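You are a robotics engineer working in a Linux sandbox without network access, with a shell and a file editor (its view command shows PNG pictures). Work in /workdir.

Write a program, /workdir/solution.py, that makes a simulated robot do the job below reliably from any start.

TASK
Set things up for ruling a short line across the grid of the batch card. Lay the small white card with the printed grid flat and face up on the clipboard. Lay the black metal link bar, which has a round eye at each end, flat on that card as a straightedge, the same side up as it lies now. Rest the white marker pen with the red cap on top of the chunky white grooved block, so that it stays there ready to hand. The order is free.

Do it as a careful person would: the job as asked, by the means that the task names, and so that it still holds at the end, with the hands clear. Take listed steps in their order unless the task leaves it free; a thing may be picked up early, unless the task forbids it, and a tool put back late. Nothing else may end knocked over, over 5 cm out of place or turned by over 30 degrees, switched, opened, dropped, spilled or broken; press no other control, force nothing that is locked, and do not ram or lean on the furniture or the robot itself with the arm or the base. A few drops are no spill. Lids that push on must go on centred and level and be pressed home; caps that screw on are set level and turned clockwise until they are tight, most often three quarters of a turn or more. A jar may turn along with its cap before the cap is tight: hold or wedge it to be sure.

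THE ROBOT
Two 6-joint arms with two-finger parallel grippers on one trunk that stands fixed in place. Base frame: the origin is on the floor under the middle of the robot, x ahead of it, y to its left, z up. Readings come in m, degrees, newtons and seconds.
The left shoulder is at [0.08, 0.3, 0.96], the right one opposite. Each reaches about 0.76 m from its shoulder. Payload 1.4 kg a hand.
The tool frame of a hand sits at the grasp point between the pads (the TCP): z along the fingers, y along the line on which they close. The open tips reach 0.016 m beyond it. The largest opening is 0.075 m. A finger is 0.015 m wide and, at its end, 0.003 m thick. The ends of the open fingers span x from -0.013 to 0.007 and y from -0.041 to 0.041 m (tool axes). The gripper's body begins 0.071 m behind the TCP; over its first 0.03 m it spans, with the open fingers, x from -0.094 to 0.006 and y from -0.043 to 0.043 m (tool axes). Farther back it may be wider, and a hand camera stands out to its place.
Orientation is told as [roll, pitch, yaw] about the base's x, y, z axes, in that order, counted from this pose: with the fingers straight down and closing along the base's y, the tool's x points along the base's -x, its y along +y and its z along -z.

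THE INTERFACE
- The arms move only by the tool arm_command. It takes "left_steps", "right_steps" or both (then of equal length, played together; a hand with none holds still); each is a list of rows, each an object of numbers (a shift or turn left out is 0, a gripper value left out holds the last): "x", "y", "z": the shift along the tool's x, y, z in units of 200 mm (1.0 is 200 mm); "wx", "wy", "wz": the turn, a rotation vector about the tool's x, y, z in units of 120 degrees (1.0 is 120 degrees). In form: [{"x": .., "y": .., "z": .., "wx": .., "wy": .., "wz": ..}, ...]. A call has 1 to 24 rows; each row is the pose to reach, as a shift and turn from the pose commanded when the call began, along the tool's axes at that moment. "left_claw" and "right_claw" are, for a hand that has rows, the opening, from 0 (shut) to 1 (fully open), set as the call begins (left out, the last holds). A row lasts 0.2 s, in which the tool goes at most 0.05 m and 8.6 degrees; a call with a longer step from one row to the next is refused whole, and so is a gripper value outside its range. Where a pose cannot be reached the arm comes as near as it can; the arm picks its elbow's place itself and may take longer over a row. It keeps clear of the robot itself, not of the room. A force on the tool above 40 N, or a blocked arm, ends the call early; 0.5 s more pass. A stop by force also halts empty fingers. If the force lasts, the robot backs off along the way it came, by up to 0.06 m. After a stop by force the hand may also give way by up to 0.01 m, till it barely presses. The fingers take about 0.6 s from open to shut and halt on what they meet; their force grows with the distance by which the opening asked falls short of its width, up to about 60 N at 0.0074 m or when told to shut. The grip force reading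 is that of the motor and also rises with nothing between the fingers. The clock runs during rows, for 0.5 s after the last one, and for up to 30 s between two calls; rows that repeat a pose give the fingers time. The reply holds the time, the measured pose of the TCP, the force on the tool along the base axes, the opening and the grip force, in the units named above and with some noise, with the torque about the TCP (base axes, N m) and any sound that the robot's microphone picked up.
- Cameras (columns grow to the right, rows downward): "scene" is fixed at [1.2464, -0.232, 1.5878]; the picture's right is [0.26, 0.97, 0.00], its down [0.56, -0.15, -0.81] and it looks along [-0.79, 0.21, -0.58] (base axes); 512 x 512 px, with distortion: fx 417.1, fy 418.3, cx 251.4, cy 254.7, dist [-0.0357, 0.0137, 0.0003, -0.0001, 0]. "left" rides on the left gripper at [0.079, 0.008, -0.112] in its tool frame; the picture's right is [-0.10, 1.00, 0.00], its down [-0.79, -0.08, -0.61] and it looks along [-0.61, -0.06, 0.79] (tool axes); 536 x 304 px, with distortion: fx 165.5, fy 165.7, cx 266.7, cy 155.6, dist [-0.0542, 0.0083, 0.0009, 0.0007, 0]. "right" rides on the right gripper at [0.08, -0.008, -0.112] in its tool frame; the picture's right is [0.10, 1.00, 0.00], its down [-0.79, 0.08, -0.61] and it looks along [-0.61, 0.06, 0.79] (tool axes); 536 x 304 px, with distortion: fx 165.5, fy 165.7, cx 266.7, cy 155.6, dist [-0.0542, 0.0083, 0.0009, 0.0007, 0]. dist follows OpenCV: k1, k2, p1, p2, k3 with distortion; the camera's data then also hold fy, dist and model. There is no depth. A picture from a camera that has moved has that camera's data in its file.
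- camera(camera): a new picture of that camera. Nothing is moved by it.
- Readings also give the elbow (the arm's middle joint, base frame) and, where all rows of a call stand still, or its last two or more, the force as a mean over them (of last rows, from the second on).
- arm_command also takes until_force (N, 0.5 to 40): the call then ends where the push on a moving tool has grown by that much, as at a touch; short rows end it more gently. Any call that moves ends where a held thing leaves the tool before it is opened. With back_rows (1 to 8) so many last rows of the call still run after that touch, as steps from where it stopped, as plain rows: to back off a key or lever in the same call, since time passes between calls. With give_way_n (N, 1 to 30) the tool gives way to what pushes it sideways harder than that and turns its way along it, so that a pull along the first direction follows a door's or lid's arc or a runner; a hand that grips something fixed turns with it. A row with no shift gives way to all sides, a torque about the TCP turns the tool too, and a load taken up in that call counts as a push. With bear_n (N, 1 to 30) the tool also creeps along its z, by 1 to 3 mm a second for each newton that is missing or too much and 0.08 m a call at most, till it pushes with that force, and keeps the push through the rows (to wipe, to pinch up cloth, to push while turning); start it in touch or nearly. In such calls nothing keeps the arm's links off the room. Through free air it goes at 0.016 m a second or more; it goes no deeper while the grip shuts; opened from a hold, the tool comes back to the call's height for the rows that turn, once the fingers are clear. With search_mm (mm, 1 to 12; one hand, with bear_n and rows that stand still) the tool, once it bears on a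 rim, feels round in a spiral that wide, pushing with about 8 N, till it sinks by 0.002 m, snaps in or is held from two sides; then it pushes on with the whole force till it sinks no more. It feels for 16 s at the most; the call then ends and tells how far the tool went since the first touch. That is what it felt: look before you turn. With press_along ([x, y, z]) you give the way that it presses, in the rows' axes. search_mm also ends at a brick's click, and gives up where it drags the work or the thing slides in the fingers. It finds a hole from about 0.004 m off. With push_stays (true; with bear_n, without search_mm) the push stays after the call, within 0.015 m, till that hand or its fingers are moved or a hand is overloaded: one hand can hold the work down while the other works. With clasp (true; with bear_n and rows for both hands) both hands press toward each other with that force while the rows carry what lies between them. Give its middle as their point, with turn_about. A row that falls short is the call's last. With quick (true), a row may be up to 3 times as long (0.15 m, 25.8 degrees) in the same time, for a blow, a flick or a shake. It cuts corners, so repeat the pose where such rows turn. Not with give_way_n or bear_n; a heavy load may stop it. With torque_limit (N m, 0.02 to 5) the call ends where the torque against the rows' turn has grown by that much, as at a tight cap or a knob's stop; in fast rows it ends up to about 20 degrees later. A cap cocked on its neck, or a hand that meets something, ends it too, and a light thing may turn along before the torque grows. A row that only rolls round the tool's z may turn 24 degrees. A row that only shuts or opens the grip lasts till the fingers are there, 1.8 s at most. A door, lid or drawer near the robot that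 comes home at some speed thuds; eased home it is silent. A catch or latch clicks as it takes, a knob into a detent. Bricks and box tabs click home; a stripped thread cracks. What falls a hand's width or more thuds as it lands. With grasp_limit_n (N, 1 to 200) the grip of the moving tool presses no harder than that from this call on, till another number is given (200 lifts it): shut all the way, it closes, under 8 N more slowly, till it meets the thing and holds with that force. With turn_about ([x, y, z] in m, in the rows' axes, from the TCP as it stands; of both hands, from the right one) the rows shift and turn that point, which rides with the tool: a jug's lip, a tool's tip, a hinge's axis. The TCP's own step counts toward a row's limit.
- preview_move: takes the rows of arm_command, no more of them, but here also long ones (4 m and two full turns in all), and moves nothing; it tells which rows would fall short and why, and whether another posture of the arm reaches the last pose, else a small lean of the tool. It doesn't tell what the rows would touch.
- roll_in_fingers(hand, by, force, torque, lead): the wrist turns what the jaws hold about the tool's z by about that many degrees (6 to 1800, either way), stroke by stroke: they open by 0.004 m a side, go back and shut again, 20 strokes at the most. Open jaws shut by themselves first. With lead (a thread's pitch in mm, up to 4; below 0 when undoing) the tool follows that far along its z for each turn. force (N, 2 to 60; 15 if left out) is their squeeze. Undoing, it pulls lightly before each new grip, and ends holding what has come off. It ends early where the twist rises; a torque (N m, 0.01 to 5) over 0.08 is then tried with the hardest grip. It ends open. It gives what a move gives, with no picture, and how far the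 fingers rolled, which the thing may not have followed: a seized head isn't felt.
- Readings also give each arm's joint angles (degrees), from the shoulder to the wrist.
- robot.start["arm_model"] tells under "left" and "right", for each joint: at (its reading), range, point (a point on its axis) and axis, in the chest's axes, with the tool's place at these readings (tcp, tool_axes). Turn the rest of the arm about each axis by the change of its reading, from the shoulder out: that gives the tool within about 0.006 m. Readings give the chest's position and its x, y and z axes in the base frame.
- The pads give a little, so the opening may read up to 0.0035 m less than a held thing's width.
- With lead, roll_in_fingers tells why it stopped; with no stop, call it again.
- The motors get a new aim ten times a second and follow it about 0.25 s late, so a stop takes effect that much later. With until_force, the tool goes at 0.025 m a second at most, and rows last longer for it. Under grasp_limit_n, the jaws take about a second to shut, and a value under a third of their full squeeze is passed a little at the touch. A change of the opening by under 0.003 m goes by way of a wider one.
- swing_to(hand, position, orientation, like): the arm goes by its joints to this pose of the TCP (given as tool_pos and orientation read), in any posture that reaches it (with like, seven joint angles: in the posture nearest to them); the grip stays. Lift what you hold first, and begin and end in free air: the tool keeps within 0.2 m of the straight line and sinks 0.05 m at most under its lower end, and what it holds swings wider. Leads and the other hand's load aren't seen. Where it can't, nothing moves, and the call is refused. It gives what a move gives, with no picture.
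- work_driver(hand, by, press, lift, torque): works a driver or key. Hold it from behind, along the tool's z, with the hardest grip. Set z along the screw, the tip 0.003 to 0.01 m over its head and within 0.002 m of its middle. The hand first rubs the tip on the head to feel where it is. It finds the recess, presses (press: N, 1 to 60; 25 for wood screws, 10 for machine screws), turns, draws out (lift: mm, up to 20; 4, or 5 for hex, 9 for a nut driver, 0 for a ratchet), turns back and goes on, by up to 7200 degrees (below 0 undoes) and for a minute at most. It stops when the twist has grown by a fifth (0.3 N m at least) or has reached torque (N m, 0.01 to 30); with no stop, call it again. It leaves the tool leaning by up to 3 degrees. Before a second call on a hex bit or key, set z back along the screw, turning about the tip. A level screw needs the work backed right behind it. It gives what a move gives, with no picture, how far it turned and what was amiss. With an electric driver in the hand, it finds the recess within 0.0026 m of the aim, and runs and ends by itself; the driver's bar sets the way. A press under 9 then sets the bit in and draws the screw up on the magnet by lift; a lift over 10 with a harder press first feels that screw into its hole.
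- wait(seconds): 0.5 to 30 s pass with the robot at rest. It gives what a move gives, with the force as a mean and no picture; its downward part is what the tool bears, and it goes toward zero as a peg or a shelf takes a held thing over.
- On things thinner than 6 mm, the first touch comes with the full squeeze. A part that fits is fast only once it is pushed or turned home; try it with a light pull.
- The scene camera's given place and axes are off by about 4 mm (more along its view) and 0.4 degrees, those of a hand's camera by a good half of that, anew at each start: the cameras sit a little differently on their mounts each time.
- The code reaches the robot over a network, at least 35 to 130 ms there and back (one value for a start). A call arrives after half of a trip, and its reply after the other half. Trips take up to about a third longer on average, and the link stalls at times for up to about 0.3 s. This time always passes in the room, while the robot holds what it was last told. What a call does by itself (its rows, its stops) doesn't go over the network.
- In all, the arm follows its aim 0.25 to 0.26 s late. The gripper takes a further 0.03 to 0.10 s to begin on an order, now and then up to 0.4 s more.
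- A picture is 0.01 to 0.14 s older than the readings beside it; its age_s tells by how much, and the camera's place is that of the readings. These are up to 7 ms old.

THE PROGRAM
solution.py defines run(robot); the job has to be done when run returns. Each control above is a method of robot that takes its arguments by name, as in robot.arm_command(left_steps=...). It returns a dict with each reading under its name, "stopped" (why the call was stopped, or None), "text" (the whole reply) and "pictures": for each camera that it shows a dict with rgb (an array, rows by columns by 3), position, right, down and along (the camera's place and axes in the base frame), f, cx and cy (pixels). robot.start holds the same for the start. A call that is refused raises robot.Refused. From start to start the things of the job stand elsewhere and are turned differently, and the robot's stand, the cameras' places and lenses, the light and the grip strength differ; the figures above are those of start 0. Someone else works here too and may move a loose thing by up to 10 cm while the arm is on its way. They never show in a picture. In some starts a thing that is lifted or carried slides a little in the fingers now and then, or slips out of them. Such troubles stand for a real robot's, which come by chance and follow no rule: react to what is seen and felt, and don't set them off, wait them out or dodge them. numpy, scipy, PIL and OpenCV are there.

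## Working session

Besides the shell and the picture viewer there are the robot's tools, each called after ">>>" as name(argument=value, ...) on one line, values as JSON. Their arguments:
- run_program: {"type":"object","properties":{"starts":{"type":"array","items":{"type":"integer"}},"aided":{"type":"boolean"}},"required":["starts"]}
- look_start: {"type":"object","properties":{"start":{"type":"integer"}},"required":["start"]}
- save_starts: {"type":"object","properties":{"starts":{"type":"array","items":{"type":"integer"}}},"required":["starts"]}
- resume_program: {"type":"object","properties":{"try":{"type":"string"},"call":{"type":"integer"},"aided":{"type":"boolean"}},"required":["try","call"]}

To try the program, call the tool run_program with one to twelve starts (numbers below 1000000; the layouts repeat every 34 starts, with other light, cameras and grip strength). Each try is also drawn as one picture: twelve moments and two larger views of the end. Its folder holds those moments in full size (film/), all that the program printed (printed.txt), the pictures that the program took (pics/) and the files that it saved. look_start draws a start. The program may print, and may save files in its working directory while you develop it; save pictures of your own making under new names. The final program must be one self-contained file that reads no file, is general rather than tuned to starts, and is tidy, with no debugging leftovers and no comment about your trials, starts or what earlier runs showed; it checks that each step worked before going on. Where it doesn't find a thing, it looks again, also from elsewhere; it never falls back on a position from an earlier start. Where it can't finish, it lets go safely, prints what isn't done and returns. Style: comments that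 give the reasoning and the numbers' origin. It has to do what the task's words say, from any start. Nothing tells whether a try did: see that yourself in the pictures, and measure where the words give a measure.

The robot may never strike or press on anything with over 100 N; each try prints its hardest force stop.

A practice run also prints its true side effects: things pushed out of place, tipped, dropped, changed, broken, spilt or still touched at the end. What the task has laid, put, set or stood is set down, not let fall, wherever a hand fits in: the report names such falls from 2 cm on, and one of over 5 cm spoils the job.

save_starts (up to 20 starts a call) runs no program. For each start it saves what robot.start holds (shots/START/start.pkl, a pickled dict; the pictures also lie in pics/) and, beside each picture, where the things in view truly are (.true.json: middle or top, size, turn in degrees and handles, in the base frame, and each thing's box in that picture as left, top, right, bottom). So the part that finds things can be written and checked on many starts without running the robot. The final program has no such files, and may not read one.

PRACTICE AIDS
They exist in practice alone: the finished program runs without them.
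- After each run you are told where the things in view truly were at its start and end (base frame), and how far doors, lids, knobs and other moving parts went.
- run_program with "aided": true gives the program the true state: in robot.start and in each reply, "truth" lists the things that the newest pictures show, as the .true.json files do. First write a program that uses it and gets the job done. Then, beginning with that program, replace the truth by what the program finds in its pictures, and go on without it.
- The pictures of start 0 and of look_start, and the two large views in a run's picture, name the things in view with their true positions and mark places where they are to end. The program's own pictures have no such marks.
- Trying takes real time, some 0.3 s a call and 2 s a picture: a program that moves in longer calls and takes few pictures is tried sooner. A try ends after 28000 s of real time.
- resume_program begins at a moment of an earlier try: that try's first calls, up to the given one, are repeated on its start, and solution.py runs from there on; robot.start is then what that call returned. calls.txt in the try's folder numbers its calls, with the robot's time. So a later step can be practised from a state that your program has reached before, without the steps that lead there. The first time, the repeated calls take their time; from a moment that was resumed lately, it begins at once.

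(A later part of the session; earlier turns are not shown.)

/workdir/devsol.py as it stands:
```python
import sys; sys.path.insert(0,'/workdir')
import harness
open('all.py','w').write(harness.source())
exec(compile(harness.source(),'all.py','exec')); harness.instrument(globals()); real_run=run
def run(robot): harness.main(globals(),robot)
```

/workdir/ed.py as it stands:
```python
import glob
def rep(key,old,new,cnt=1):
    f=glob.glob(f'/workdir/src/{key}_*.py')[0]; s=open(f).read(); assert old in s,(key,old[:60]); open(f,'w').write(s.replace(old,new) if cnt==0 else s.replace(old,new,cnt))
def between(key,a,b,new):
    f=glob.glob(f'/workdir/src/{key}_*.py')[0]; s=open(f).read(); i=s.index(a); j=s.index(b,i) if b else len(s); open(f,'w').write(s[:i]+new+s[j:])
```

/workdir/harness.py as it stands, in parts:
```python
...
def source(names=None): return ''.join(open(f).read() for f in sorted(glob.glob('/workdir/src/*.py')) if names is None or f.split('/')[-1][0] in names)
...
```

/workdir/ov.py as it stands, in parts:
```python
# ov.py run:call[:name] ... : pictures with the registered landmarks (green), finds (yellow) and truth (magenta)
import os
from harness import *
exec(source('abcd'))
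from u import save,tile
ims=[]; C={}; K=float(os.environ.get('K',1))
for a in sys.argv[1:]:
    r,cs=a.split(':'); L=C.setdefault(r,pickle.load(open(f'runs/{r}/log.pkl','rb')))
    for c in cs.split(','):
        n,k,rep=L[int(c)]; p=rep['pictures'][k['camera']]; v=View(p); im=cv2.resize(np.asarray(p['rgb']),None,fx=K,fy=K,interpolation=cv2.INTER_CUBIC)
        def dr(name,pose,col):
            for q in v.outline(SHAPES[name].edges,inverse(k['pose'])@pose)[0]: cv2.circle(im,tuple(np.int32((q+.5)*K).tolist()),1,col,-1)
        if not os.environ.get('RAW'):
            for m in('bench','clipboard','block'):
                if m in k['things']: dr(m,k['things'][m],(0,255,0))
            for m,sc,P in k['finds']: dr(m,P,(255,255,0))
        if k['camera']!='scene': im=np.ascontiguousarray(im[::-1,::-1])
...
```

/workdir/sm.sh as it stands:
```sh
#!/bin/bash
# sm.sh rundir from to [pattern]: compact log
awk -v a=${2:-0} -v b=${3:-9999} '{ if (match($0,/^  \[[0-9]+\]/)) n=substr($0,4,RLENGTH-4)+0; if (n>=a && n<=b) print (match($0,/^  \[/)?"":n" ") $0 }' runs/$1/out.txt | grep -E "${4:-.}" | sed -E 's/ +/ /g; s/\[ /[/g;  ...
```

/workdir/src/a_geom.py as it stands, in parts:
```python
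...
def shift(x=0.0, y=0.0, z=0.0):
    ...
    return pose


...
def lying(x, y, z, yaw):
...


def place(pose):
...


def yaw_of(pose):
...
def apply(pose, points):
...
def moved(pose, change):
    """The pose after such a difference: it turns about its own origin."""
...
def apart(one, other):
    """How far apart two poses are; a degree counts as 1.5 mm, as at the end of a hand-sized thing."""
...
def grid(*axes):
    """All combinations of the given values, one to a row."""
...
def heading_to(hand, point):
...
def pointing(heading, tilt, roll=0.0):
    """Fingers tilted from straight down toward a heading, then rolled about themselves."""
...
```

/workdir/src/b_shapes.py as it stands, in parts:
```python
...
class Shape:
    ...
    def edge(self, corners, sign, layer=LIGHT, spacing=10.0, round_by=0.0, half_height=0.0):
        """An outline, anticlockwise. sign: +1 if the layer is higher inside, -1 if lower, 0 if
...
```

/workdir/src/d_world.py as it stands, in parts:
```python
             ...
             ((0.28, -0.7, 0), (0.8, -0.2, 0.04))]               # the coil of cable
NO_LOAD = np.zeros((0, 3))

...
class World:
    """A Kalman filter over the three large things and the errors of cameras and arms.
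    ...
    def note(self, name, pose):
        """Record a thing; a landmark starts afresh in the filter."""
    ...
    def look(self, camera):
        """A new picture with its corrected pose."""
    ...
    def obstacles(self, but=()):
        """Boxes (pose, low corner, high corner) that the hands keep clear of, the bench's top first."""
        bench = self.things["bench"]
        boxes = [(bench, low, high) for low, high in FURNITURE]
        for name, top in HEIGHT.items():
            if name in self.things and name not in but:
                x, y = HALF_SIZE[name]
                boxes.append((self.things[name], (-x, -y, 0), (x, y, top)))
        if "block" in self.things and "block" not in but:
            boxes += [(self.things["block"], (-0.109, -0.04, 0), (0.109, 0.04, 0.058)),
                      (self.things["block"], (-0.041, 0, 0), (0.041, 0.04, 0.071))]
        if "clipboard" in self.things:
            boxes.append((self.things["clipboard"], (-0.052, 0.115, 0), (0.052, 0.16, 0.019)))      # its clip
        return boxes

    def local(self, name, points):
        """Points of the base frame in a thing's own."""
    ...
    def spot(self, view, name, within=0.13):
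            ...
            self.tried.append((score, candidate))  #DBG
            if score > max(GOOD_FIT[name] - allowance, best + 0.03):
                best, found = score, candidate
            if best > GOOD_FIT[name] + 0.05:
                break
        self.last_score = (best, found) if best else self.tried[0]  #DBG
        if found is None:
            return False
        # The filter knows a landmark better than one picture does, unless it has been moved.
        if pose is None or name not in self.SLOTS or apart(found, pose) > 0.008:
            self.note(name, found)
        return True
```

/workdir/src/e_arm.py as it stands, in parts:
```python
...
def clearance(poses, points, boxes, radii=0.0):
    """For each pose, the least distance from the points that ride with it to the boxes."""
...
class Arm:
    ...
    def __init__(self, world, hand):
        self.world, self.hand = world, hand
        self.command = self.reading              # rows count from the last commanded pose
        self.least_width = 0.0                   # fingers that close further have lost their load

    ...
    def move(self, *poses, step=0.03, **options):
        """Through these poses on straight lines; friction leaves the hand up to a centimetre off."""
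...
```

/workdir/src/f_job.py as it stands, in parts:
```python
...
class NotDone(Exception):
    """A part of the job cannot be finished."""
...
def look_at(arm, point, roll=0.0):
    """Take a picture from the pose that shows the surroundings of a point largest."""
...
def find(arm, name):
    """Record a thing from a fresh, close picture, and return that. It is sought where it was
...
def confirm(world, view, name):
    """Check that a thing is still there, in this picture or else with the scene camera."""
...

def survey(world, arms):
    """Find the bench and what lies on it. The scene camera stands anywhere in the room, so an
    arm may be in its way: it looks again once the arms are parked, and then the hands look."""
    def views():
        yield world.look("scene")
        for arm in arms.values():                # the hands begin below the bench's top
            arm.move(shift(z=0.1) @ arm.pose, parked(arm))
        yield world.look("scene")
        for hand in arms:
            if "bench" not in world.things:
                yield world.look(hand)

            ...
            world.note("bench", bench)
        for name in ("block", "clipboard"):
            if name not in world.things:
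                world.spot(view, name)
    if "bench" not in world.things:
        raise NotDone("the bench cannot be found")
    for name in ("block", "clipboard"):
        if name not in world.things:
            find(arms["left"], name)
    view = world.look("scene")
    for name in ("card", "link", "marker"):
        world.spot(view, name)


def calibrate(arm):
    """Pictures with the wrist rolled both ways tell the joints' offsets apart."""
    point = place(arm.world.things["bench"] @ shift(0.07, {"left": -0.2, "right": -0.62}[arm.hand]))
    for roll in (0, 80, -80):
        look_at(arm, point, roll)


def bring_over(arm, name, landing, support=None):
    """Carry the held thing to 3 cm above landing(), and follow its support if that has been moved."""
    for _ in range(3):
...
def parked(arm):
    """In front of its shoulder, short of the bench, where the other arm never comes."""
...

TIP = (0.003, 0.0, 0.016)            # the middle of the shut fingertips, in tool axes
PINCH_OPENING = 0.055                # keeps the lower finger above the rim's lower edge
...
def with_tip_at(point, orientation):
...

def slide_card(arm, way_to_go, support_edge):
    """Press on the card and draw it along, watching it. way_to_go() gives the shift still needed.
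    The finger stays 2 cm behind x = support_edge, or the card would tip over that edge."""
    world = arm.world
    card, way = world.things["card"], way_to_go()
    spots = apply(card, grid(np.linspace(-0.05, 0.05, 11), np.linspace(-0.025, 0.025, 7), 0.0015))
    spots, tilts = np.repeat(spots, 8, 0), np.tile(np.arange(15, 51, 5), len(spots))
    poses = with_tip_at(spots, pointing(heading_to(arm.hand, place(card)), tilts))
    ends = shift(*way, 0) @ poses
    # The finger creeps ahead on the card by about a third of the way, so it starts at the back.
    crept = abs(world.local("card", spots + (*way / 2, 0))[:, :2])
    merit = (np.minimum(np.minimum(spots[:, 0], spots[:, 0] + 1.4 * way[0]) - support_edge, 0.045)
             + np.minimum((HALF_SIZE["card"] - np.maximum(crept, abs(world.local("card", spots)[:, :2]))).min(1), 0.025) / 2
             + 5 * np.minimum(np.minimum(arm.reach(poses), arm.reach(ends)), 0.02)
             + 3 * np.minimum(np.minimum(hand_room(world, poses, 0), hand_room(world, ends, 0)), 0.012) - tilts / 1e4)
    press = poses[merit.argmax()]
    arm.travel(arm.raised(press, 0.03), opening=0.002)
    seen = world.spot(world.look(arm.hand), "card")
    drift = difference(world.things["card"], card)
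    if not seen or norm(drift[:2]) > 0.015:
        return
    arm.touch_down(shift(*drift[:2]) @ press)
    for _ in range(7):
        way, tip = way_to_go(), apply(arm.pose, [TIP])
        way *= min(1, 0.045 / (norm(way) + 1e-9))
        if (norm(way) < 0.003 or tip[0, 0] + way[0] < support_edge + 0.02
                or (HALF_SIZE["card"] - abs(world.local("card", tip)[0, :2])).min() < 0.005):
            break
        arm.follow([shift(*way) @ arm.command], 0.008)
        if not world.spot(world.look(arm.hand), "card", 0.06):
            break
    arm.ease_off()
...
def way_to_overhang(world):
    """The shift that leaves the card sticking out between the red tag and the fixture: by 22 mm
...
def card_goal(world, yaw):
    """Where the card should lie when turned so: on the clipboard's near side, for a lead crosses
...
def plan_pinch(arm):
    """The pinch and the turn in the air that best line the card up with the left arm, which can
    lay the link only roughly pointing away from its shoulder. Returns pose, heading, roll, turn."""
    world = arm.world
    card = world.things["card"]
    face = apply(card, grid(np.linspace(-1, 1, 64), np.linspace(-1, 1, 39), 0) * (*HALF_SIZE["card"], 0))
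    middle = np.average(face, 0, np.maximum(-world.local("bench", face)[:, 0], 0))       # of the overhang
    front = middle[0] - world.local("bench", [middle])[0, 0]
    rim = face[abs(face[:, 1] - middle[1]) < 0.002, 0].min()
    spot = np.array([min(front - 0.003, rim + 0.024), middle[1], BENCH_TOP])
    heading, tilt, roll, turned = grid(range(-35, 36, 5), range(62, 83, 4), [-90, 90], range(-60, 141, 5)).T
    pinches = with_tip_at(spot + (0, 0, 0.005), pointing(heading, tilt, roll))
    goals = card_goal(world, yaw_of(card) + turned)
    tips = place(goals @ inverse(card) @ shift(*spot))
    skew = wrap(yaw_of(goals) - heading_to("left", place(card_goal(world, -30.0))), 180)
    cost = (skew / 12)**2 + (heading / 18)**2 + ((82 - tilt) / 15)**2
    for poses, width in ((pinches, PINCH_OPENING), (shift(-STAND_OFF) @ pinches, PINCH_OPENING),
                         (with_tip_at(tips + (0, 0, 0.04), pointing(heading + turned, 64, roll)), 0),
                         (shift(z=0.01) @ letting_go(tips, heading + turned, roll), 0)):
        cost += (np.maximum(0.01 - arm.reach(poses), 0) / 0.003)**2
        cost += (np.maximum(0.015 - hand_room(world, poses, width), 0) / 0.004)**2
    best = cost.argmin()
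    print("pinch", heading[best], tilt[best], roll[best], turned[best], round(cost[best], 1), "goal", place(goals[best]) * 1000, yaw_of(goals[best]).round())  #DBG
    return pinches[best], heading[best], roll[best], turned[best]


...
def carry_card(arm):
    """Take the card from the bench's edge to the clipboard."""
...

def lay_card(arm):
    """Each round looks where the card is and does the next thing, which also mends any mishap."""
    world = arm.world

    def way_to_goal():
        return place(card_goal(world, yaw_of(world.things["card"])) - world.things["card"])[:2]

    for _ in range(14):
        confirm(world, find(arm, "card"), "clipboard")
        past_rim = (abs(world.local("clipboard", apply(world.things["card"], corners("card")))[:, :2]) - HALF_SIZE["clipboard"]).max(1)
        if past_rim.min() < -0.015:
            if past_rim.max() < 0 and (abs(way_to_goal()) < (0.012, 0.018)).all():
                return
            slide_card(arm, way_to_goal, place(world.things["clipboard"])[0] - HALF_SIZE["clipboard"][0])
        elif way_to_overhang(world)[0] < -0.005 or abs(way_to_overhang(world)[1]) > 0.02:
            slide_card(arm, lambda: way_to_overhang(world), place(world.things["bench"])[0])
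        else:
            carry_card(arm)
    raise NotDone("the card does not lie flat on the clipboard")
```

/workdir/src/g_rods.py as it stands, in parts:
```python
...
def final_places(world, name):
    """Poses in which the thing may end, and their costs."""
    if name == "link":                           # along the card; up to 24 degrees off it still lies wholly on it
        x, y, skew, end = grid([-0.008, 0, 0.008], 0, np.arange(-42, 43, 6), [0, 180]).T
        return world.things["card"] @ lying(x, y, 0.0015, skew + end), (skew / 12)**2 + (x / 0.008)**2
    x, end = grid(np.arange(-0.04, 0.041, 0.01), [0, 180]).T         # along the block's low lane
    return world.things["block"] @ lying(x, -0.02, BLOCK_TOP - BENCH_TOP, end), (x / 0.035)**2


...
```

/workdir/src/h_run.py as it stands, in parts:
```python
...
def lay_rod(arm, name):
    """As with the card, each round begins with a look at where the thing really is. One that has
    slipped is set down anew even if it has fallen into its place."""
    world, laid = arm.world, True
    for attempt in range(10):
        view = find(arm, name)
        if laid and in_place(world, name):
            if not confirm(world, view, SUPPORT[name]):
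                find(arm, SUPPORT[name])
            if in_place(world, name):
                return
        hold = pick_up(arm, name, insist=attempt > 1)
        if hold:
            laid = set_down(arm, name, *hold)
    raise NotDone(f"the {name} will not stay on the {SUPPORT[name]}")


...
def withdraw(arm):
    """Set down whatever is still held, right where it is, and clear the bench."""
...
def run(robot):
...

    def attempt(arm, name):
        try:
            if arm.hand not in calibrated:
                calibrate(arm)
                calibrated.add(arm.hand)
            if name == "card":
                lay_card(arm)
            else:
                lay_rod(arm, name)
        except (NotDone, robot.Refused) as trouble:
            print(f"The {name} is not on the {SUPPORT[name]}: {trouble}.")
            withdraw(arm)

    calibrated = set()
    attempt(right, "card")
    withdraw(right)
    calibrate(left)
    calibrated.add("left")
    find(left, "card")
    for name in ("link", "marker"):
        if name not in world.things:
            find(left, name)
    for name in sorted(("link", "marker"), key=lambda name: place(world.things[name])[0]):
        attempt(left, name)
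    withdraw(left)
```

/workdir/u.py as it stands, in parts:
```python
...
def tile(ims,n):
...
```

```bash
cd /workdir; ./sm.sh 017_start8 120 175 | cut -c1-200
```

```text
 [120] look left fit 0.55
120 spot link ok 0.74 [655 346 900] 4 err [2 -1] -1
 [121] 205s pick_up/settle/nudge n5 [641 346 939] lead [-0 -0 -8] 0 F [-5 0 1] w 55 0 
 [122] 206s pick_up/settle/nudge n1 [638 345 933] lead [-0 -0 -3] 0 F [2 1 0] w 55 0 
 [123] 207s pick_up/touch_down n3 [639 346 923] lead [-1 -0 -9] 0 F [2 -1 3] w 55 0 
 [124] 208s pick_up/touch_down n1 [639 345 917] lead [-0 -1 -8] 0 F [1 0 2] w 55 0 
 [125] 209s pick_up/touch_down n1 [641 345 917] lead [-2 -1 -12] 1 F [-1 1 2] w 55 0 
 [127] look left fit 0.33
 [128] 214s pick_up/take/grip n4 [642 345 916] lead [-3 -1 -12] 1 F [-4 0 2] w 18 30 
 [129] 216s pick_up/move n9 [635 345 935] lead [4 0 18] 2 F [-2 -1 -4] w 18 30 
 [130] 219s bring_over/travel/move n19 [609 196 1024] lead [0 0 0] 0 F [0 0 0] w 0 32 stopped in row 10 (left hand): the held thing left the tool; the commanded pose is now the measured one heard: thu
 [131] 220s attempt/set_down/grip n4 [609 197 1024] lead [0 -0 0] 0 F [2 0 1] w 31 0 heard: thud
 [132] 223s set_down/nudge n12 [591 201 1069] lead [-3 0 4] 0 F [6 0 3] w 31 0 
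 [133] 226s look_at/travel/move n10 [564 230 1019] lead [-0 0 8] 0 F [-3 -1 -2] w 74 0 
 [135] look left fit 0.59
135 TRUE link=[0.324, 0.443, 0.014] y115 t90
135 spot link NO 0.25 [611 179 900] -28 err [287 -263] -143 tilt 90 z 0.014
 [136] 234s look_at/travel/move n16 [622 176 1059] lead [0 -4 -0] 0 F [-13 5 -5] w 74 0 
 [138] look left fit 0.55
138 spot link NO 0.26 [639 175 900] -21 err [315 -267] -136 tilt 90 z 0.014
 [140] 244s look_at/travel/move n28 [622 192 1050] lead [0 -1 7] 1 F [6 -1 1] w 74 0 
 [142] look left fit 0.51
142 spot link NO 0.27 [623 199 900] -40 err [299 -243] -155 tilt 90 z 0.014
 [143] 250s other_views/travel/move n16 [303 327 1008] lead [-3 1 -0] 0 F [6 0 3] w 74 0 
 [144] look scene fit 0.61
144 spot link NO 0.26 [632 177 900] -19 err [308 -265] -134 tilt 90 z 0.014
 [145] 259s look_at/travel/move n13 [536 339 999] lead [5 -2 -1] 0 F [-8 0 -3] w 74 0 
 [147] look left fit 0.64
147 spot link NO 0.25 [611 179 900] -28 err [287 -263] -143 tilt 90 z 0.014
 [148] 268s look_at/travel/move n9 [521 189 1030] lead [1 -1 -1] 0 F [-9 3 -4] w 74 0 
 [150] look left fit 0.64
150 spot link NO 0.25 [612 195 900] -40 err [288 -247] -155 tilt 90 z 0.014
 [151] 277s look_at/travel/move n10 [522 14 1001] lead [0 -7 -3] 0 F [-6 4 -2] w 74 0 
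 [153] look left fit 0.55
153 spot link NO 0.27 [609 185 900] -31 err [285 -257] -146 tilt 90 z 0.014
 [154] 288s look_at/travel/move n18 [642 358 1001] lead [-0 -1 -3] 0 F [2 1 2] w 74 0 
 [156] look left fit 0.55
156 spot link NO 0.25 [611 179 900] -28 err [287 -263] -143 tilt 90 z 0.014
 [157] 297s look_at/travel/move n10 [602 190 1016] lead [-0 -2 11] 1 F [-2 2 -3] w 74 0 
 [159] look left fit 0.51
159 spot link NO 0.25 [636 184 900] -32 err [312 -258] -147 tilt 90 z 0.014
 [160] 306s look_at/travel/move n9 [583 51 1030] lead [-0 -3 -2] 0 F [-9 5 -4] w 74 0 
 [162] look left fit 0.54
162 spot link NO 0.29 [616 189 900] -30 err [292 -253] -145 tilt 90 z 0.014
162 The link is not on the card: the link cannot be found.
 [163] 315s withdraw/travel/move n16 [300 326 1007] lead [-0 3 0] 0 F [4 -1 1] w 74 0 
```

```bash
cd /workdir; cat runs/019_start8/solution.py; ./sm.sh 019_start8 | cut -c1-200
```

```text
import sys; sys.path.insert(0,'/workdir')
from harness import *
exec(source('a'))
def run(robot):
    K=("x","y","z","wx","wy","wz"); S=np.repeat([.2,120],3)
    P=read_pose(robot.start,'left'); up=P[2,:3]
    for i in range(16):
        r=robot.arm_command(left_steps=[dict(zip(K,(up*.006/.2).tolist()))])
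        print(r['time_s'],r['left_tool_pos'][2],r['left_width'],r['left_finger_force'],[(t['centre'],t['yaw'],t['tilt']) for t in r['truth'] if t['name']=='link arm'],(r['stopped'] or '')[:50])
        if r['stopped']: breakawk: fatal: cannot open file `runs/019_start8/out.txt' for reading: No such file or directory
```

```bash
cd /workdir; cat > e.py <<'EOF'
from ed import *
rep('d','''        # The filter knows a landmark better than one picture does, unless it has been moved.
        if pose is None or name not in self.SLOTS or apart(found, pose) > 0.008:
            self.note(name, found)
        return True
''','''        # The filter knows a landmark better than one picture does, unless it has clearly been moved.
        if pose is not None and name in self.SLOTS and (apart(found, pose) < 0.008 or best < GOOD_FIT[name]):
            return apart(found, pose) < 0.008
        self.note(name, found)
        return True
''')
rep('f','''def slide_card(arm, way_to_go, support_edge):
    """Press on the card and draw it along, watching it. way_to_go() gives the shift still needed.
    The finger stays 2 cm behind x = support_edge, or the card would tip over that edge."""
    world = arm.world
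    card, way = world.things["card"], way_to_go()
    spots = apply(card, grid(np.linspace(-0.05, 0.05, 11), np.linspace(-0.025, 0.025, 7), 0.0015))
    spots, tilts = np.repeat(spots, 8, 0), np.tile(np.arange(15, 51, 5), len(spots))
    poses = with_tip_at(spots, pointing(heading_to(arm.hand, place(card)), tilts))
''','''def slide_card(arm, way_to_go, support_edge, rolls):
    """Press on the card and draw it along, watching it. way_to_go(world) gives the shift still
    needed. The finger stays 2 cm behind x = support_edge, or the card would tip over that edge."""
    world = arm.world
    card, way = world.things["card"], way_to_go(world)
    x, y, tilts, rolls = grid(np.linspace(-0.05, 0.05, 11), np.linspace(-0.025, 0.025, 7), range(15, 51, 5), rolls).T
    spots = place(card @ shift(x, y, CARD_THICKNESS))
    poses = with_tip_at(spots, pointing(heading_to(arm.hand, place(card)), tilts, rolls))
''')
rep('f','way, tip = way_to_go(), apply','way, tip = way_to_go(world), apply')
between('f','def lay_card(arm):',None,'''def way_to_goal(world):
    return place(card_goal(world, yaw_of(world.things["card"])) - world.things["card"])[:2]


def lay_card(arm):
    """Each round looks where the card is and does the next thing, which also mends any mishap."""
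    world, corrections = arm.world, 0
    for _ in range(14):
        confirm(world, find(arm, "card"), "clipboard")
        face = world.local("clipboard", apply(world.things["card"], CARD_FACE))
        past_rim = (abs(face[:, :2]) - HALF_SIZE["clipboard"]).max(1)
        if past_rim.min() < -0.015:
            flat = past_rim.max() < 0 and clearance(np.eye(4), face, [(np.eye(4), *CLIP)]) > 0
            # Near its goal it is handiest for the left arm, but that is not worth more than two tries.
            if flat and (corrections > 1 or (abs(way_to_goal(world)) < (0.02, 0.025)).all()):
                return
            # Paper holds the card harder than the bench does; a hand rolled sideways grips it better.
            slide_card(arm, way_to_goal, place(world.things["clipboard"])[0] - HALF_SIZE["clipboard"][0], (-80, 80))
            corrections += 1
        elif way_to_overhang(world)[0] < -0.005 or abs(way_to_overhang(world)[1]) > 0.02:
            slide_card(arm, way_to_overhang, place(world.things["bench"])[0], 0)
        else:
            carry_card(arm)
    raise NotDone("it cannot be got to lie flat there")
''')
rep('f','''    face = apply(card, grid(np.linspace(-1, 1, 64), np.linspace(-1, 1, 39), 0) * (*HALF_SIZE["card"], 0))
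''','''    face = apply(card, CARD_FACE)
''')
rep('f','''TIP = (0.003''','''CARD_FACE = grid(np.linspace(-1, 1, 64), np.linspace(-1, 1, 39), 0) * (*HALF_SIZE["card"], 0)    # 2 mm apart
CARD_THICKNESS = 0.0015
TIP = (0.003''')
rep('g','lying(x, y, 0.0015, skew + end)','lying(x, y, CARD_THICKNESS, skew + end)')
rep('d','''boxes.append((self.things["clipboard"], (-0.052, 0.115, 0), (0.052, 0.16, 0.019)))      # its clip''','''boxes.append((self.things["clipboard"], *CLIP))''')
rep('d','NO_LOAD = np','CLIP = (-0.052, 0.115, 0), (0.052, 0.16, 0.019)                   # in the clipboard\'s frame\nNO_LOAD = np')
between('h','def run(robot):',None,'''def attempt(arm, name):
    """Do one part of the job. Returns what keeps it from being done, or None."""
    try:
        if not arm.calibrated:
            calibrate(arm)
        if name == "card":
            lay_card(arm)
        else:
            lay_rod(arm, name)
    except (NotDone, arm.world.robot.Refused) as trouble:
        withdraw(arm)
        return trouble


def run(robot):
    world = World(robot)
    left, right = Arm(world, "left"), Arm(world, "right")
    try:
        survey(left, right)
    except (NotDone, robot.Refused) as trouble:
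        print(f"Nothing is done: {trouble}.")
        return
    troubles = {"card": attempt(right, "card")}
    withdraw(right)
    # The nearer of the two goes first, for the hand reaches over it to the other.
    rods = sorted(("link", "marker"), key=lambda name: place(world.things.get(name, shift(1.0)))[0])
    if troubles["card"]:
        rods, troubles["link"] = ["marker"], "the card is not in its place"
    for name in rods + rods[:-1]:                # the first is checked once more at the end
        troubles[name] = attempt(left, name)
    withdraw(left)
    for name, trouble in troubles.items():
        print(f"NOT DONE: the {name} is not on the {SUPPORT[name]}: {trouble}." if trouble else
              f"The {name} is on the {SUPPORT[name]}.")
''')
rep('f','''def survey(world, arms):''','''def survey(left, right):''')
rep('f','''    def views():
        yield world.look("scene")
        for arm in arms.values():                # the hands begin below the bench's top
            arm.move(shift(z=0.1) @ arm.pose, parked(arm))
        yield world.look("scene")
        for hand in arms:
''','''    world = left.world

    def views():
        yield world.look("scene")
        for arm in (left, right):                # the hands begin below the bench's top
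            arm.move(shift(z=0.1) @ arm.pose, parked(arm))
        yield world.look("scene")
        for hand in ARM_FOOT:
''')
rep('f','find(arms["left"], name)','find(left, name)')
rep('f','''        look_at(arm, point, roll)


def bring_over''','''        look_at(arm, point, roll)
    arm.calibrated = True


def bring_over''')
rep('e','''        self.least_width = 0.0 ''','''        self.calibrated = False
        self.least_width = 0.0 ''')
EOF
python3 e.py; cp devsol.py solution.py; grep -n "spot card" runs/017_start3/out.txt | tail -12
```

```text
8:      spot card ok 0.90 [ 521.1 -283.9  900. ] -53 err [ 0.1 -5.9] 0 tilt 0 z 0.901
19:      spot card ok 0.84 [ 524.1 -281.9  900. ] -53 err [ 3.1 -3.9] 0 tilt 0 z 0.901
23:      spot card ok 0.88 [ 523.1 -280.9  900. ] -53 err [ 2.1 -2.9] 0 tilt 0 z 0.901
31:      spot card ok 0.69 [ 515.1 -280.4  900. ] -52 err [ 1.1 -2.4] 1 tilt 0 z 0.901
35:      spot card ok 0.69 [ 495.6 -279.9  900. ] -51 err [ 1.6 -1.9] 1 tilt 0 z 0.901
40:      spot card ok 0.89 [ 496.1 -280.9  900. ] -52 err [ 2.1 -2.9] 0 tilt 0 z 0.901
71:      spot card ok 0.71 [532.8  78.  904. ] -30 err [ 4.8 -2. ] -1 tilt 1 z 0.907
82:      spot card ok 0.78 [532.3  76.  904. ] -30 err [ 4.3 -4. ] -1 tilt 1 z 0.907
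146:      spot card ok 0.48 [531.8  78.5 904. ] -28 err [ 3.8 -1.5] 1 tilt 1 z 0.907
160:      spot card ok 0.71 [531.8  77.  904. ] -29 err [ 2.8 -3. ] -0 tilt 1 z 0.907
```

```bash
cd /workdir; cat > e.py <<'EOF'
from ed import *
rep('h','''    world, laid = arm.world, True
    for attempt in range(10):
''','''    world, laid = arm.world, True
    find(arm, SUPPORT[name])
    for rounds in range(10):
''')
rep('h','insist=attempt > 1','insist=rounds > 1')
EOF
python3 e.py; python3 -c "
import harness; exec(harness.source())"
```

```text
(no output)
```

>>> run_program(starts=[11,12,14,15,16,18,19,20], aided=true)

```text
start 11: the program ran to its end; ended at 265 s after 158 calls; force stops 0; side effects: none; picture: runs/021_start11/film.png
truly, at the start (base frame, m): index card middle [0.577, -0.312, 0.901], turned -64.0 degrees; clipboard middle [0.636, -0.013, 0.91], turned 2.0 degrees; link arm middle [0.643, 0.373, 0.907], turned 141.0 degrees; marker pen middle [0.62, 0.3, 0.909], turned 0.0 degrees; white nest block middle [0.645, 0.204, 0.935], turned 0.0 degrees; red tag middle [0.493, -0.095, 0.879], turned 0.0 degrees; black link arm bush middle [0.609, 0.4, 0.92], slid to 0.0 (shut 0.0, open 0.01); near fixture clamp middle [0.587, -0.537, 1.013], turned to 31.0 degrees (shut 0.0, open 95.0); round sensor connector middle [0.735, -0.195, 0.907], turned 9.0 degrees; near fixture swing stop middle [0.72, -0.413, 1.043], turned to -90.0 degrees (shut -90.0, open 0.0); thin grey lead middle [0.794, 0.115, 0.906]; sensor lead middle [0.781, -0.5, 0.931]
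truly, at the end (base frame, m): index card middle [0.606, 0.014, 0.906], turned -32.0 degrees; clipboard middle [0.635, -0.013, 0.91], turned 2.0 degrees; link arm middle [0.606, 0.013, 0.914], turned 149.0 degrees; marker pen middle [0.647, 0.18, 0.969], turned 0.0 degrees; white nest block middle [0.645, 0.204, 0.935], turned 0.0 degrees; red tag middle [0.493, -0.095, 0.879], turned 0.0 degrees; near fixture clamp middle [0.587, -0.537, 1.013], turned to 31.0 degrees (shut 0.0, open 95.0); black link arm bush middle [0.569, 0.035, 0.927], slid to 0.0 (shut 0.0, open 0.01); near fixture swing stop middle [0.72, -0.413, 1.043], turned to -90.0 degrees (shut -90.0, open 0.0)
truly, parts that move: black link arm bush slides from 0 (shut) to 10 (open) mm: 0 at the start, 0 to 0 on the way, 0 at the end; near fixture clamp turns from 0 (shut) to 95 (open) degrees: 31 at the start, 31 to 31 on the way, 31 at the end; near fixture swing stop turns from -90 (shut) to 0 (open) degrees: -90 at the start, -90 to -90 on the way, -90 at the end

start 12: the program ran to its end; ended at 261 s after 159 calls; force stops 0; side effects: none; picture: runs/021_start12/film.png
truly, at the start (base frame, m): index card middle [0.605, -0.337, 0.901], turned -37.0 degrees; clipboard middle [0.636, -0.063, 0.91], turned 2.0 degrees; link arm middle [0.657, 0.32, 0.907], turned -14.0 degrees; marker pen middle [0.568, 0.244, 0.909], turned 171.0 degrees; white nest block middle [0.645, 0.154, 0.935], turned 0.0 degrees; red tag middle [0.493, -0.145, 0.879], turned 0.0 degrees; black link arm bush middle [0.699, 0.309, 0.92], slid to 0.0 (shut 0.0, open 0.01); round sensor connector middle [0.735, -0.245, 0.907], turned 9.0 degrees; near fixture clamp middle [0.587, -0.587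, 1.013], turned to 31.0 degrees (shut 0.0, open 95.0); near fixture swing stop middle [0.72, -0.463, 1.043], turned to -90.0 degrees (shut -90.0, open 0.0)
truly, at the end (base frame, m): index card middle [0.615, -0.04, 0.906], turned -31.0 degrees; clipboard middle [0.634, -0.063, 0.91], turned 2.0 degrees; link arm middle [0.62, -0.042, 0.914], turned -31.0 degrees; marker pen middle [0.631, 0.136, 0.968], turned -180.0 degrees; white nest block middle [0.645, 0.155, 0.935], turned 0.0 degrees; red tag middle [0.493, -0.145, 0.879], turned 0.0 degrees; near fixture clamp middle [0.587, -0.587, 1.013], turned to 31.0 degrees (shut 0.0, open 95.0); near fixture swing stop middle [0.72, -0.463, 1.043], turned to -90.0 degrees (shut -90.0, open 0.0)
truly, parts that move: black link arm bush slides from 0 (shut) to 10 (open) mm: 0 at the start, 0 to 0 on the way, 0 at the end; near fixture clamp turns from 0 (shut) to 95 (open) degrees: 31 at the start, 31 to 31 on the way, 31 at the end; near fixture swing stop turns from -90 (shut) to 0 (open) degrees: -90 at the start, -90 to -90 on the way, -90 at the end

start 14: the program ran to its end; ended at 259 s after 160 calls; force stops 0; side effects: none; picture: runs/021_start14/film.png
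truly, at the start (base frame, m): index card middle [0.554, -0.344, 0.901], turned 141.0 degrees; clipboard middle [0.636, -0.013, 0.91], turned 2.0 degrees; link arm middle [0.569, 0.341, 0.907], turned 95.0 degrees; marker pen middle [0.701, 0.311, 0.909], turned 172.0 degrees; white nest block middle [0.645, 0.204, 0.935], turned 0.0 degrees; black link arm bush middle [0.565, 0.384, 0.92], slid to 0.0 (shut 0.0, open 0.01); near fixture clamp middle [0.587, -0.537, 1.013], turned to 31.0 degrees (shut 0.0, open 95.0); near fixture swing stop middle [0.72, -0.413, 1.043], turned to -90.0 degrees (shut -90.0, open 0.0); purple nutrunner bit middle [0.546, -0.85, 0.889], turned to 0.0 degrees (shut 0.0, open 360.0); red tag middle [0.493, -0.095, 0.879], turned 0.0 degrees; sensor lead middle [0.781, -0.5, 0.931]; thin grey lead middle [0.794, 0.115, 0.906]
truly, at the end (base frame, m): index card middle [0.614, 0.011, 0.906], turned 150.0 degrees; clipboard middle [0.635, -0.013, 0.91], turned 2.0 degrees; link arm middle [0.612, 0.01, 0.914], turned 150.0 degrees; marker pen middle [0.65, 0.185, 0.969], turned -180.0 degrees; white nest block middle [0.645, 0.205, 0.935], turned 0.0 degrees; red tag middle [0.493, -0.095, 0.879], turned 0.0 degrees; near fixture clamp middle [0.587, -0.537, 1.013], turned to 31.0 degrees (shut 0.0, open 95.0); black link arm bush middle [0.575, 0.032, 0.927], slid to 0.0 (shut 0.0, open 0.01); near fixture swing stop middle [0.72, -0.413, 1.043], turned to -90.0 degrees (shut -90.0, open 0.0)
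truly, parts that move: black link arm bush slides from 0 (shut) to 10 (open) mm: 0 at the start, 0 to 0 on the way, 0 at the end; near fixture clamp turns from 0 (shut) to 95 (open) degrees: 31 at the start, 31 to 31 on the way, 31 at the end; near fixture swing stop turns from -90 (shut) to 0 (open) degrees: -90 at the start, -90 to -90 on the way, -90 at the end; purple nutrunner bit turns from 0 (shut) to 360 (open) degrees: 0 at the start, 0 to 0 on the way, 0 at the end

start 15: the program ran to its end; ended at 367 s after 224 calls; force stops 0; side effects: none; picture: runs/021_start15/film.png
truly, at the start (base frame, m): index card middle [0.519, -0.43, 0.901], turned -30.0 degrees; clipboard middle [0.586, -0.063, 0.91], turned 2.0 degrees; link arm middle [0.527, 0.312, 0.907], turned 171.0 degrees; marker pen middle [0.519, 0.252, 0.909], turned -171.0 degrees; white nest block middle [0.595, 0.154, 0.935], turned 0.0 degrees; black link arm bush middle [0.485, 0.319, 0.92], slid to 0.0 (shut 0.0, open 0.01); near fixture clamp middle [0.537, -0.587, 1.013], turned to 31.0 degrees (shut 0.0, open 95.0); near fixture swing stop middle [0.67, -0.463, 1.043], turned to -90.0 degrees (shut -90.0, open 0.0); red tag middle [0.443, -0.145, 0.879], turned 0.0 degrees; sensor lead middle [0.731, -0.55, 0.931]; thin grey lead middle [0.744, 0.065, 0.906]; round sensor connector middle [0.685, -0.245, 0.907], turned 9.0 degrees
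truly, at the end (base frame, m): index card middle [0.563, -0.037, 0.906], turned -30.0 degrees; clipboard middle [0.586, -0.063, 0.91], turned 2.0 degrees; link arm middle [0.563, -0.039, 0.914], turned 149.0 degrees; marker pen middle [0.593, 0.135, 0.969], turned 180.0 degrees; white nest block middle [0.595, 0.154, 0.935], turned 0.0 degrees; red tag middle [0.443, -0.145, 0.879], turned 0.0 degrees; near fixture clamp middle [0.537, -0.587, 1.013], turned to 31.0 degrees (shut 0.0, open 95.0); near fixture swing stop middle [0.67, -0.463, 1.043], turned to -90.0 degrees (shut -90.0, open 0.0); black link arm bush middle [0.526, -0.016, 0.927], slid to 0.0 (shut 0.0, open 0.01); round sensor connector middle [0.684, -0.245, 0.907], turned 9.0 degrees
truly, parts that move: black link arm bush slides from 0 (shut) to 10 (open) mm: 0 at the start, 0 to 0 on the way, 0 at the end; near fixture clamp turns from 0 (shut) to 95 (open) degrees: 31 at the start, 31 to 31 on the way, 31 at the end; near fixture swing stop turns from -90 (shut) to 0 (open) degrees: -90 at the start, -90 to -90 on the way, -90 at the end

start 16: the program ran to its end; ended at 310 s after 171 calls; force stops 0; side effects: none; picture: runs/021_start16/film.png
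truly, at the start (base frame, m): index card middle [0.518, -0.308, 0.901], turned 78.0 degrees; clipboard middle [0.586, -0.013, 0.91], turned 2.0 degrees; link arm middle [0.541, 0.374, 0.907], turned 168.0 degrees; marker pen middle [0.57, 0.3, 0.909], turned 0.0 degrees; white nest block middle [0.586, 0.219, 0.935], turned -178.0 degrees; black link arm bush middle [0.499, 0.384, 0.92], slid to 0.0 (shut 0.0, open 0.01); near fixture clamp middle [0.537, -0.537, 1.013], turned to 31.0 degrees (shut 0.0, open 95.0); red tag middle [0.443, -0.095, 0.879], turned 0.0 degrees; near fixture swing stop middle [0.67, -0.413, 1.043], turned to -90.0 degrees (shut -90.0, open 0.0); sensor lead middle [0.731, -0.5, 0.931]
truly, at the end (base frame, m): index card middle [0.552, -0.002, 0.906], turned 154.0 degrees; clipboard middle [0.582, -0.023, 0.91], turned 2.0 degrees; link arm middle [0.556, -0.003, 0.914], turned 153.0 degrees; marker pen middle [0.57, 0.3, 0.909], turned 0.0 degrees; white nest block middle [0.586, 0.219, 0.935], turned -178.0 degrees; red tag middle [0.443, -0.095, 0.879], turned 0.0 degrees; near fixture clamp middle [0.537, -0.537, 1.013], turned to 31.0 degrees (shut 0.0, open 95.0); near fixture swing stop middle [0.67, -0.413, 1.043], turned to -90.0 degrees (shut -90.0, open 0.0); black link arm bush middle [0.517, 0.017, 0.927], slid to 0.0 (shut 0.0, open 0.01); round sensor connector middle [0.679, -0.189, 0.911], turned 8.0 degrees
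truly, parts that move: black link arm bush slides from 0 (shut) to 10 (open) mm: 0 at the start, 0 to 0 on the way, 0 at the end; near fixture clamp turns from 0 (shut) to 95 (open) degrees: 31 at the start, 31 to 31 on the way, 31 at the end; near fixture swing stop turns from -90 (shut) to 0 (open) degrees: -90 at the start, -90 to -90 on the way, -90 at the end

start 18: the program ran to its end; ended at 286 s after 172 calls; force stops 0; side effects: none; picture: runs/021_start18/film.png
truly, at the start (base frame, m): index card middle [0.555, -0.358, 0.901], turned 174.0 degrees; clipboard middle [0.636, -0.012, 0.91], turned 2.0 degrees; link arm middle [0.69, 0.377, 0.907], turned -168.0 degrees; marker pen middle [0.596, 0.358, 0.909], turned -90.0 degrees; white nest block middle [0.584, 0.218, 0.935], turned 2.0 degrees; near fixture clamp middle [0.587, -0.537, 1.013], turned to 31.0 degrees (shut 0.0, open 95.0); black link arm bush middle [0.648, 0.368, 0.92], slid to 0.0 (shut 0.0, open 0.01); near fixture swing stop middle [0.72, -0.413, 1.043], turned to -90.0 degrees (shut -90.0, open 0.0); red tag middle [0.493, -0.095, 0.879], turned 0.0 degrees; purple nutrunner bit middle [0.546, -0.85, 0.889], turned to 0.0 degrees (shut 0.0, open 360.0); sensor lead middle [0.781, -0.5, 0.931]
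truly, at the end (base frame, m): index card middle [0.61, 0.015, 0.906], turned 160.0 degrees; clipboard middle [0.632, -0.013, 0.91], turned 2.0 degrees; link arm middle [0.612, 0.014, 0.914], turned 160.0 degrees; marker pen middle [0.566, 0.196, 0.969], turned 1.0 degrees; white nest block middle [0.584, 0.218, 0.935], turned 2.0 degrees; red tag middle [0.493, -0.095, 0.879], turned 0.0 degrees; near fixture clamp middle [0.587, -0.537, 1.013], turned to 31.0 degrees (shut 0.0, open 95.0); black link arm bush middle [0.571, 0.029, 0.927], slid to 0.0 (shut 0.0, open 0.01); near fixture swing stop middle [0.72, -0.413, 1.043], turned to -90.0 degrees (shut -90.0, open 0.0)
truly, parts that move: near fixture clamp turns from 0 (shut) to 95 (open) degrees: 31 at the start, 31 to 31 on the way, 31 at the end; black link arm bush slides from 0 (shut) to 10 (open) mm: 0 at the start, 0 to 0 on the way, 0 at the end; near fixture swing stop turns from -90 (shut) to 0 (open) degrees: -90 at the start, -90 to -90 on the way, -90 at the end; purple nutrunner bit turns from 0 (shut) to 360 (open) degrees: 0 at the start, 0 to 0 on the way, 0 at the end

start 19: the program ran to its end; ended at 470 s after 279 calls; force stops 0; side effects: none; picture: runs/021_start19/film.png
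truly, at the start (base frame, m): index card middle [0.576, -0.417, 0.901], turned -67.0 degrees; clipboard middle [0.636, -0.063, 0.91], turned 2.0 degrees; link arm middle [0.583, 0.279, 0.907], turned -31.0 degrees; marker pen middle [0.701, 0.29, 0.909], turned -79.0 degrees; white nest block middle [0.645, 0.154, 0.935], turned 0.0 degrees; black link arm bush middle [0.62, 0.256, 0.92], slid to 0.0 (shut 0.0, open 0.01); near fixture clamp middle [0.587, -0.587, 1.013], turned to 31.0 degrees (shut 0.0, open 95.0); red tag middle [0.493, -0.145, 0.879], turned 0.0 degrees; near fixture swing stop middle [0.72, -0.463, 1.043], turned to -90.0 degrees (shut -90.0, open 0.0); purple nutrunner bit middle [0.546, -0.9, 0.889], turned to 0.0 degrees (shut 0.0, open 360.0); sensor lead middle [0.781, -0.55, 0.931]
truly, at the end (base frame, m): index card middle [0.601, -0.043, 0.906], turned -42.0 degrees; clipboard middle [0.635, -0.063, 0.91], turned 2.0 degrees; link arm middle [0.601, -0.047, 0.914], turned -45.0 degrees; marker pen middle [0.62, 0.129, 0.969], turned 0.0 degrees; white nest block middle [0.645, 0.154, 0.935], turned 0.0 degrees; red tag middle [0.493, -0.145, 0.879], turned 0.0 degrees; near fixture clamp middle [0.587, -0.587, 1.013], turned to 31.0 degrees (shut 0.0, open 95.0); black link arm bush middle [0.632, -0.077, 0.927], slid to 0.0 (shut 0.0, open 0.01); near fixture swing stop middle [0.72, -0.463, 1.043], turned to -90.0 degrees (shut -90.0, open 0.0)
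truly, parts that move: black link arm bush slides from 0 (shut) to 10 (open) mm: 0 at the start, 0 to 0 on the way, 0 at the end; near fixture clamp turns from 0 (shut) to 95 (open) degrees: 31 at the start, 31 to 31 on the way, 31 at the end; near fixture swing stop turns from -90 (shut) to 0 (open) degrees: -90 at the start, -90 to -90 on the way, -90 at the end; purple nutrunner bit turns from 0 (shut) to 360 (open) degrees: 0 at the start, 0 to 0 on the way, 0 at the end

start 20: the program ran to its end; ended at 338 s after 234 calls; force stops 0; side effects: none; picture: runs/021_start20/film.png
truly, at the start (base frame, m): index card middle [0.679, -0.301, 0.901], turned -87.0 degrees; clipboard middle [0.686, -0.013, 0.91], turned 2.0 degrees; link arm middle [0.602, 0.39, 0.907], turned -10.0 degrees; marker pen middle [0.741, 0.297, 0.909], turned -9.0 degrees; white nest block middle [0.695, 0.204, 0.935], turned 0.0 degrees; red tag middle [0.543, -0.095, 0.879], turned 0.0 degrees; black link arm bush middle [0.644, 0.382, 0.92], slid to 0.0 (shut 0.0, open 0.01); near fixture clamp middle [0.637, -0.537, 1.013], turned to 31.0 degrees (shut 0.0, open 95.0); round sensor connector middle [0.785, -0.195, 0.907], turned 9.0 degrees; near fixture swing stop middle [0.77, -0.413, 1.043], turned to -90.0 degrees (shut -90.0, open 0.0)
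truly, at the end (base frame, m): index card middle [0.683, -0.301, 0.901], turned -88.0 degrees; clipboard middle [0.686, -0.013, 0.91], turned 2.0 degrees; link arm middle [0.602, 0.39, 0.907], turned -10.0 degrees; marker pen middle [0.68, 0.179, 0.969], turned 0.0 degrees; white nest block middle [0.695, 0.204, 0.935], turned 0.0 degrees; red tag middle [0.543, -0.095, 0.879], turned 0.0 degrees; black link arm bush middle [0.644, 0.382, 0.92], slid to 0.0 (shut 0.0, open 0.01); near fixture clamp middle [0.637, -0.537, 1.013], turned to 31.0 degrees (shut 0.0, open 95.0)
truly, parts that move: black link arm bush slides from 0 (shut) to 10 (open) mm: 0 at the start, 0 to 0 on the way, 0 at the end; near fixture clamp turns from 0 (shut) to 95 (open) degrees: 31 at the start, 31 to 31 on the way, 31 at the end; near fixture swing stop turns from -90 (shut) to 0 (open) degrees: -90 at the start, -90 to -90 on the way, -90 at the end
```

```bash
cd /workdir; ./sm.sh 021_start16 0 999 'spot marker|pick |pinch |NOT|stop|thud|reach| NO |TRUE (clip|mark)'
```

```text
1 spot block NO 0.59 [649 117 900] 83 err [63 -101] -99
4 spot block NO 0.59 [653 117 900] 83 err [67 -101] -99
6 spot block NO 0.59 [652 117 900] 84 err [66 -101] -98
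9 spot block NO 0.57 [587 225 900] -178 err [1 6] 0
12 spot block NO 0.62 [588 225 900] -178 err [2 6] -0
15 spot block NO 0.56 [620 165 900] -138 err [34 -53] 40
22 spot marker ok 0.86 [571 305 900] 1 err [1 5] 1
51 pinch 5 74 90 65 1 goal [555 7 904] 143.0
66 spot clipboard NO 0.45 [588 -31 900] 3 err [2 -18] 1
67 spot clipboard NO 0.39 [586 -13 900] 3 err [0 -0] 1
77 TRUE clipboard=[0.582, -0.023, 0.91] y2 t0
98 pick link 0 final_places [11 -0 17] 0 33.0
113 spot card NO 0.37 [551 1 904] 153 err [-0 1] -1
114 spot card NO 0.36 [555 20 904] 156 err [3 20] 2
133 spot block NO 0.52 [665 160 900] 100 err [79 -58] -82
136 spot block NO 0.48 [673 151 900] 100 err [87 -67] -82
140 spot block NO 0.36 [656 156 900] 106 err [70 -62] -76
142 spot block NO 0.54 [664 148 900] 98 err [78 -70] -84
145 spot block NO 0.52 [654 131 900] 97 err [68 -87] -85
148 spot block NO 0.29 [652 148 900] 92 err [66 -70] -90
151 spot block NO 0.41 [673 151 900] 103 err [87 -67] -79
157 spot block NO 0.40 [642 133 900] -67 err [56 -85] 111
160 spot block NO 0.46 [645 135 900] -65 err [59 -83] 113
163 spot block NO 0.41 [626 124 900] -71 err [40 -94] 107
171 NOT DONE: the marker is not on the block: the block cannot be found.
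```

```bash
cd /workdir; ./sm.sh 021_start20 0 50
```

```text
 [1] look scene fit 0.00
1 spot block ok 0.79 [694 210 900] -0 err [-1 6] -0
1 spot clipboard ok 0.70 [684 -9 900] 2 err [-2 3] 0
 [2] 4s survey/views/move n12 [301 329 1009] lead [-1 0 0] 0 F [5 1 4] w 74 0 
 [3] 7s survey/views/move n12 [300 -329 1010] lead [-0 -0 -0] 0 F [3 0 1] w 74 0 
 [4] look scene fit 0.57
 [5] look scene fit 0.57
5 spot card ok 0.64 [676 -292 900] -88 err [-3 8] -1
5 spot link ok 0.82 [602 397 900] -10 err [0 7] 0
5 spot marker ok 0.85 [741 304 900] -11 err [-0 7] -2
 [6] 12s look_at/travel/move n12 [578 -210 1001] lead [2 3 -1] 0 F [-13 -2 -5] w 74 0 
 [8] look right fit 0.51
 [9] 18s look_at/travel/move n15 [599 -206 1003] lead [1 -1 -3] 0 F [-13 -1 -5] w 74 0 
 [11] look right fit 0.64
 [13] 27s look_at/travel/move n25 [620 -208 1002] lead [0 1 -2] 0 F [-6 -2 -3] w 74 0 
 [15] look right fit 0.65
 [16] 33s look_at/travel/move n15 [614 -291 997] lead [1 -0 2] 0 F [8 0 2] w 74 0 
 [18] look right fit 0.52
18 spot card ok 0.74 [679 -298 900] -87 err [-0 2] -0
18 spot clipboard ok 0.59 [686 -16 900] 2 err [0 -3] -0
 [19] 37s slide_card/travel/move n5 [685 -317 948] lead [-0 0 -3] 0 F [10 0 2] w 1 0 
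 [21] look right fit 0.41
21 spot card ok 0.77 [678 -297 900] -87 err [-0 3] -0
 [22] 41s slide_card/touch_down n7 [690 -316 919] lead [-4 0 -4] 1 F [8 0 2] w 1 0 
 [23] 41s slide_card/touch_down n1 [692 -316 918] lead [-7 0 -8] 2 F [9 0 4] w 1 0 
 [24] 42s slide_card/touch_down n1 [693 -317 918] lead [-10 1 -13] 3 F [9 0 3] w 1 0 
 [25] 45s attempt/slide_card n10 [650 -316 918] lead [-11 -0 -12] 3 F [6 0 3] w 1 0 
 [27] look right fit 0.48
27 TRUE card=[0.681, -0.301, 0.901] y-88 t0
27 spot card NO 0.36 [688 -298 900] -86 err [7 2] 2
 [28] 48s slide_card/ease_off n3 [651 -317 919] lead [-0 0 -0] 0 F [2 1 2] w 1 0 
 [29] 50s slide_card/move n5 [650 -316 946] lead [0 -0 13] 1 F [-1 -1 -2] w 1 0 
 [30] 51s look_at/travel/move n5 [619 -300 994] lead [-0 2 6] 0 F [0 0 -1] w 75 0 
 [32] look right fit 0.52
32 spot card ok 0.73 [681 -297 900] -87 err [0 3] 1
32 spot clipboard ok 0.57 [686 -16 900] 2 err [0 -3] -0
 [33] 55s slide_card/travel/move n5 [682 -278 951] lead [1 1 -6] 0 F [-8 -1 -1] w 2 0 
 [35] look right fit 0.48
35 spot card ok 0.81 [680 -296 900] -87 err [-1 4] 1
 [36] 59s slide_card/touch_down n7 [687 -275 920] lead [0 1 -5] 0 F [2 -1 2] w 2 0 
 [37] 60s slide_card/touch_down n1 [689 -275 918] lead [-2 1 -8] 0 F [4 0 2] w 2 0 
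 [38] 61s slide_card/touch_down n1 [695 -274 918] lead [-9 0 -13] 2 F [11 -1 4] w 2 0 
 [39] 63s attempt/slide_card n10 [651 -275 918] lead [-10 1 -12] 2 F [5 0 2] w 2 0 
 [41] look right fit 0.44
41 TRUE card=[0.683, -0.301, 0.901] y-88 t0
41 spot card NO 0.32 [689 -297 900] -89 err [6 3] -1
 [42] 66s slide_card/ease_off n3 [652 -277 920] lead [-1 1 -1] 0 F [-1 0 -1] w 2 0 
 [43] 68s slide_card/move n5 [652 -277 950] lead [-0 0 10] 0 F [-1 1 -2] w 2 0 
 [44] 70s look_at/travel/move n5 [622 -294 1004] lead [-2 -1 -4] 0 F [2 0 1] w 75 0 
 [46] look right fit 0.51
46 spot card ok 0.76 [683 -297 900] -88 err [0 3] 0
46 spot clipboard ok 0.59 [687 -16 900] 2 err [1 -3] -0
 [47] 75s slide_card/travel/move n9 [696 -344 948] lead [3 -1 -4] 0 F [-12 2 -1] w 2 0 
 [49] look right fit 0.37
49 spot card ok 0.74 [683 -296 900] -87 err [0 4] 1
 [50] 79s slide_card/touch_down n7 [703 -347 925] lead [0 -0 -11] 0 F [1 0 2] w 2 0 
```

```bash
cd /workdir; RAW=1 python3 ov.py 021_start16:9,12,18,133 021_start20:18,27
```

```text
(no output)
```

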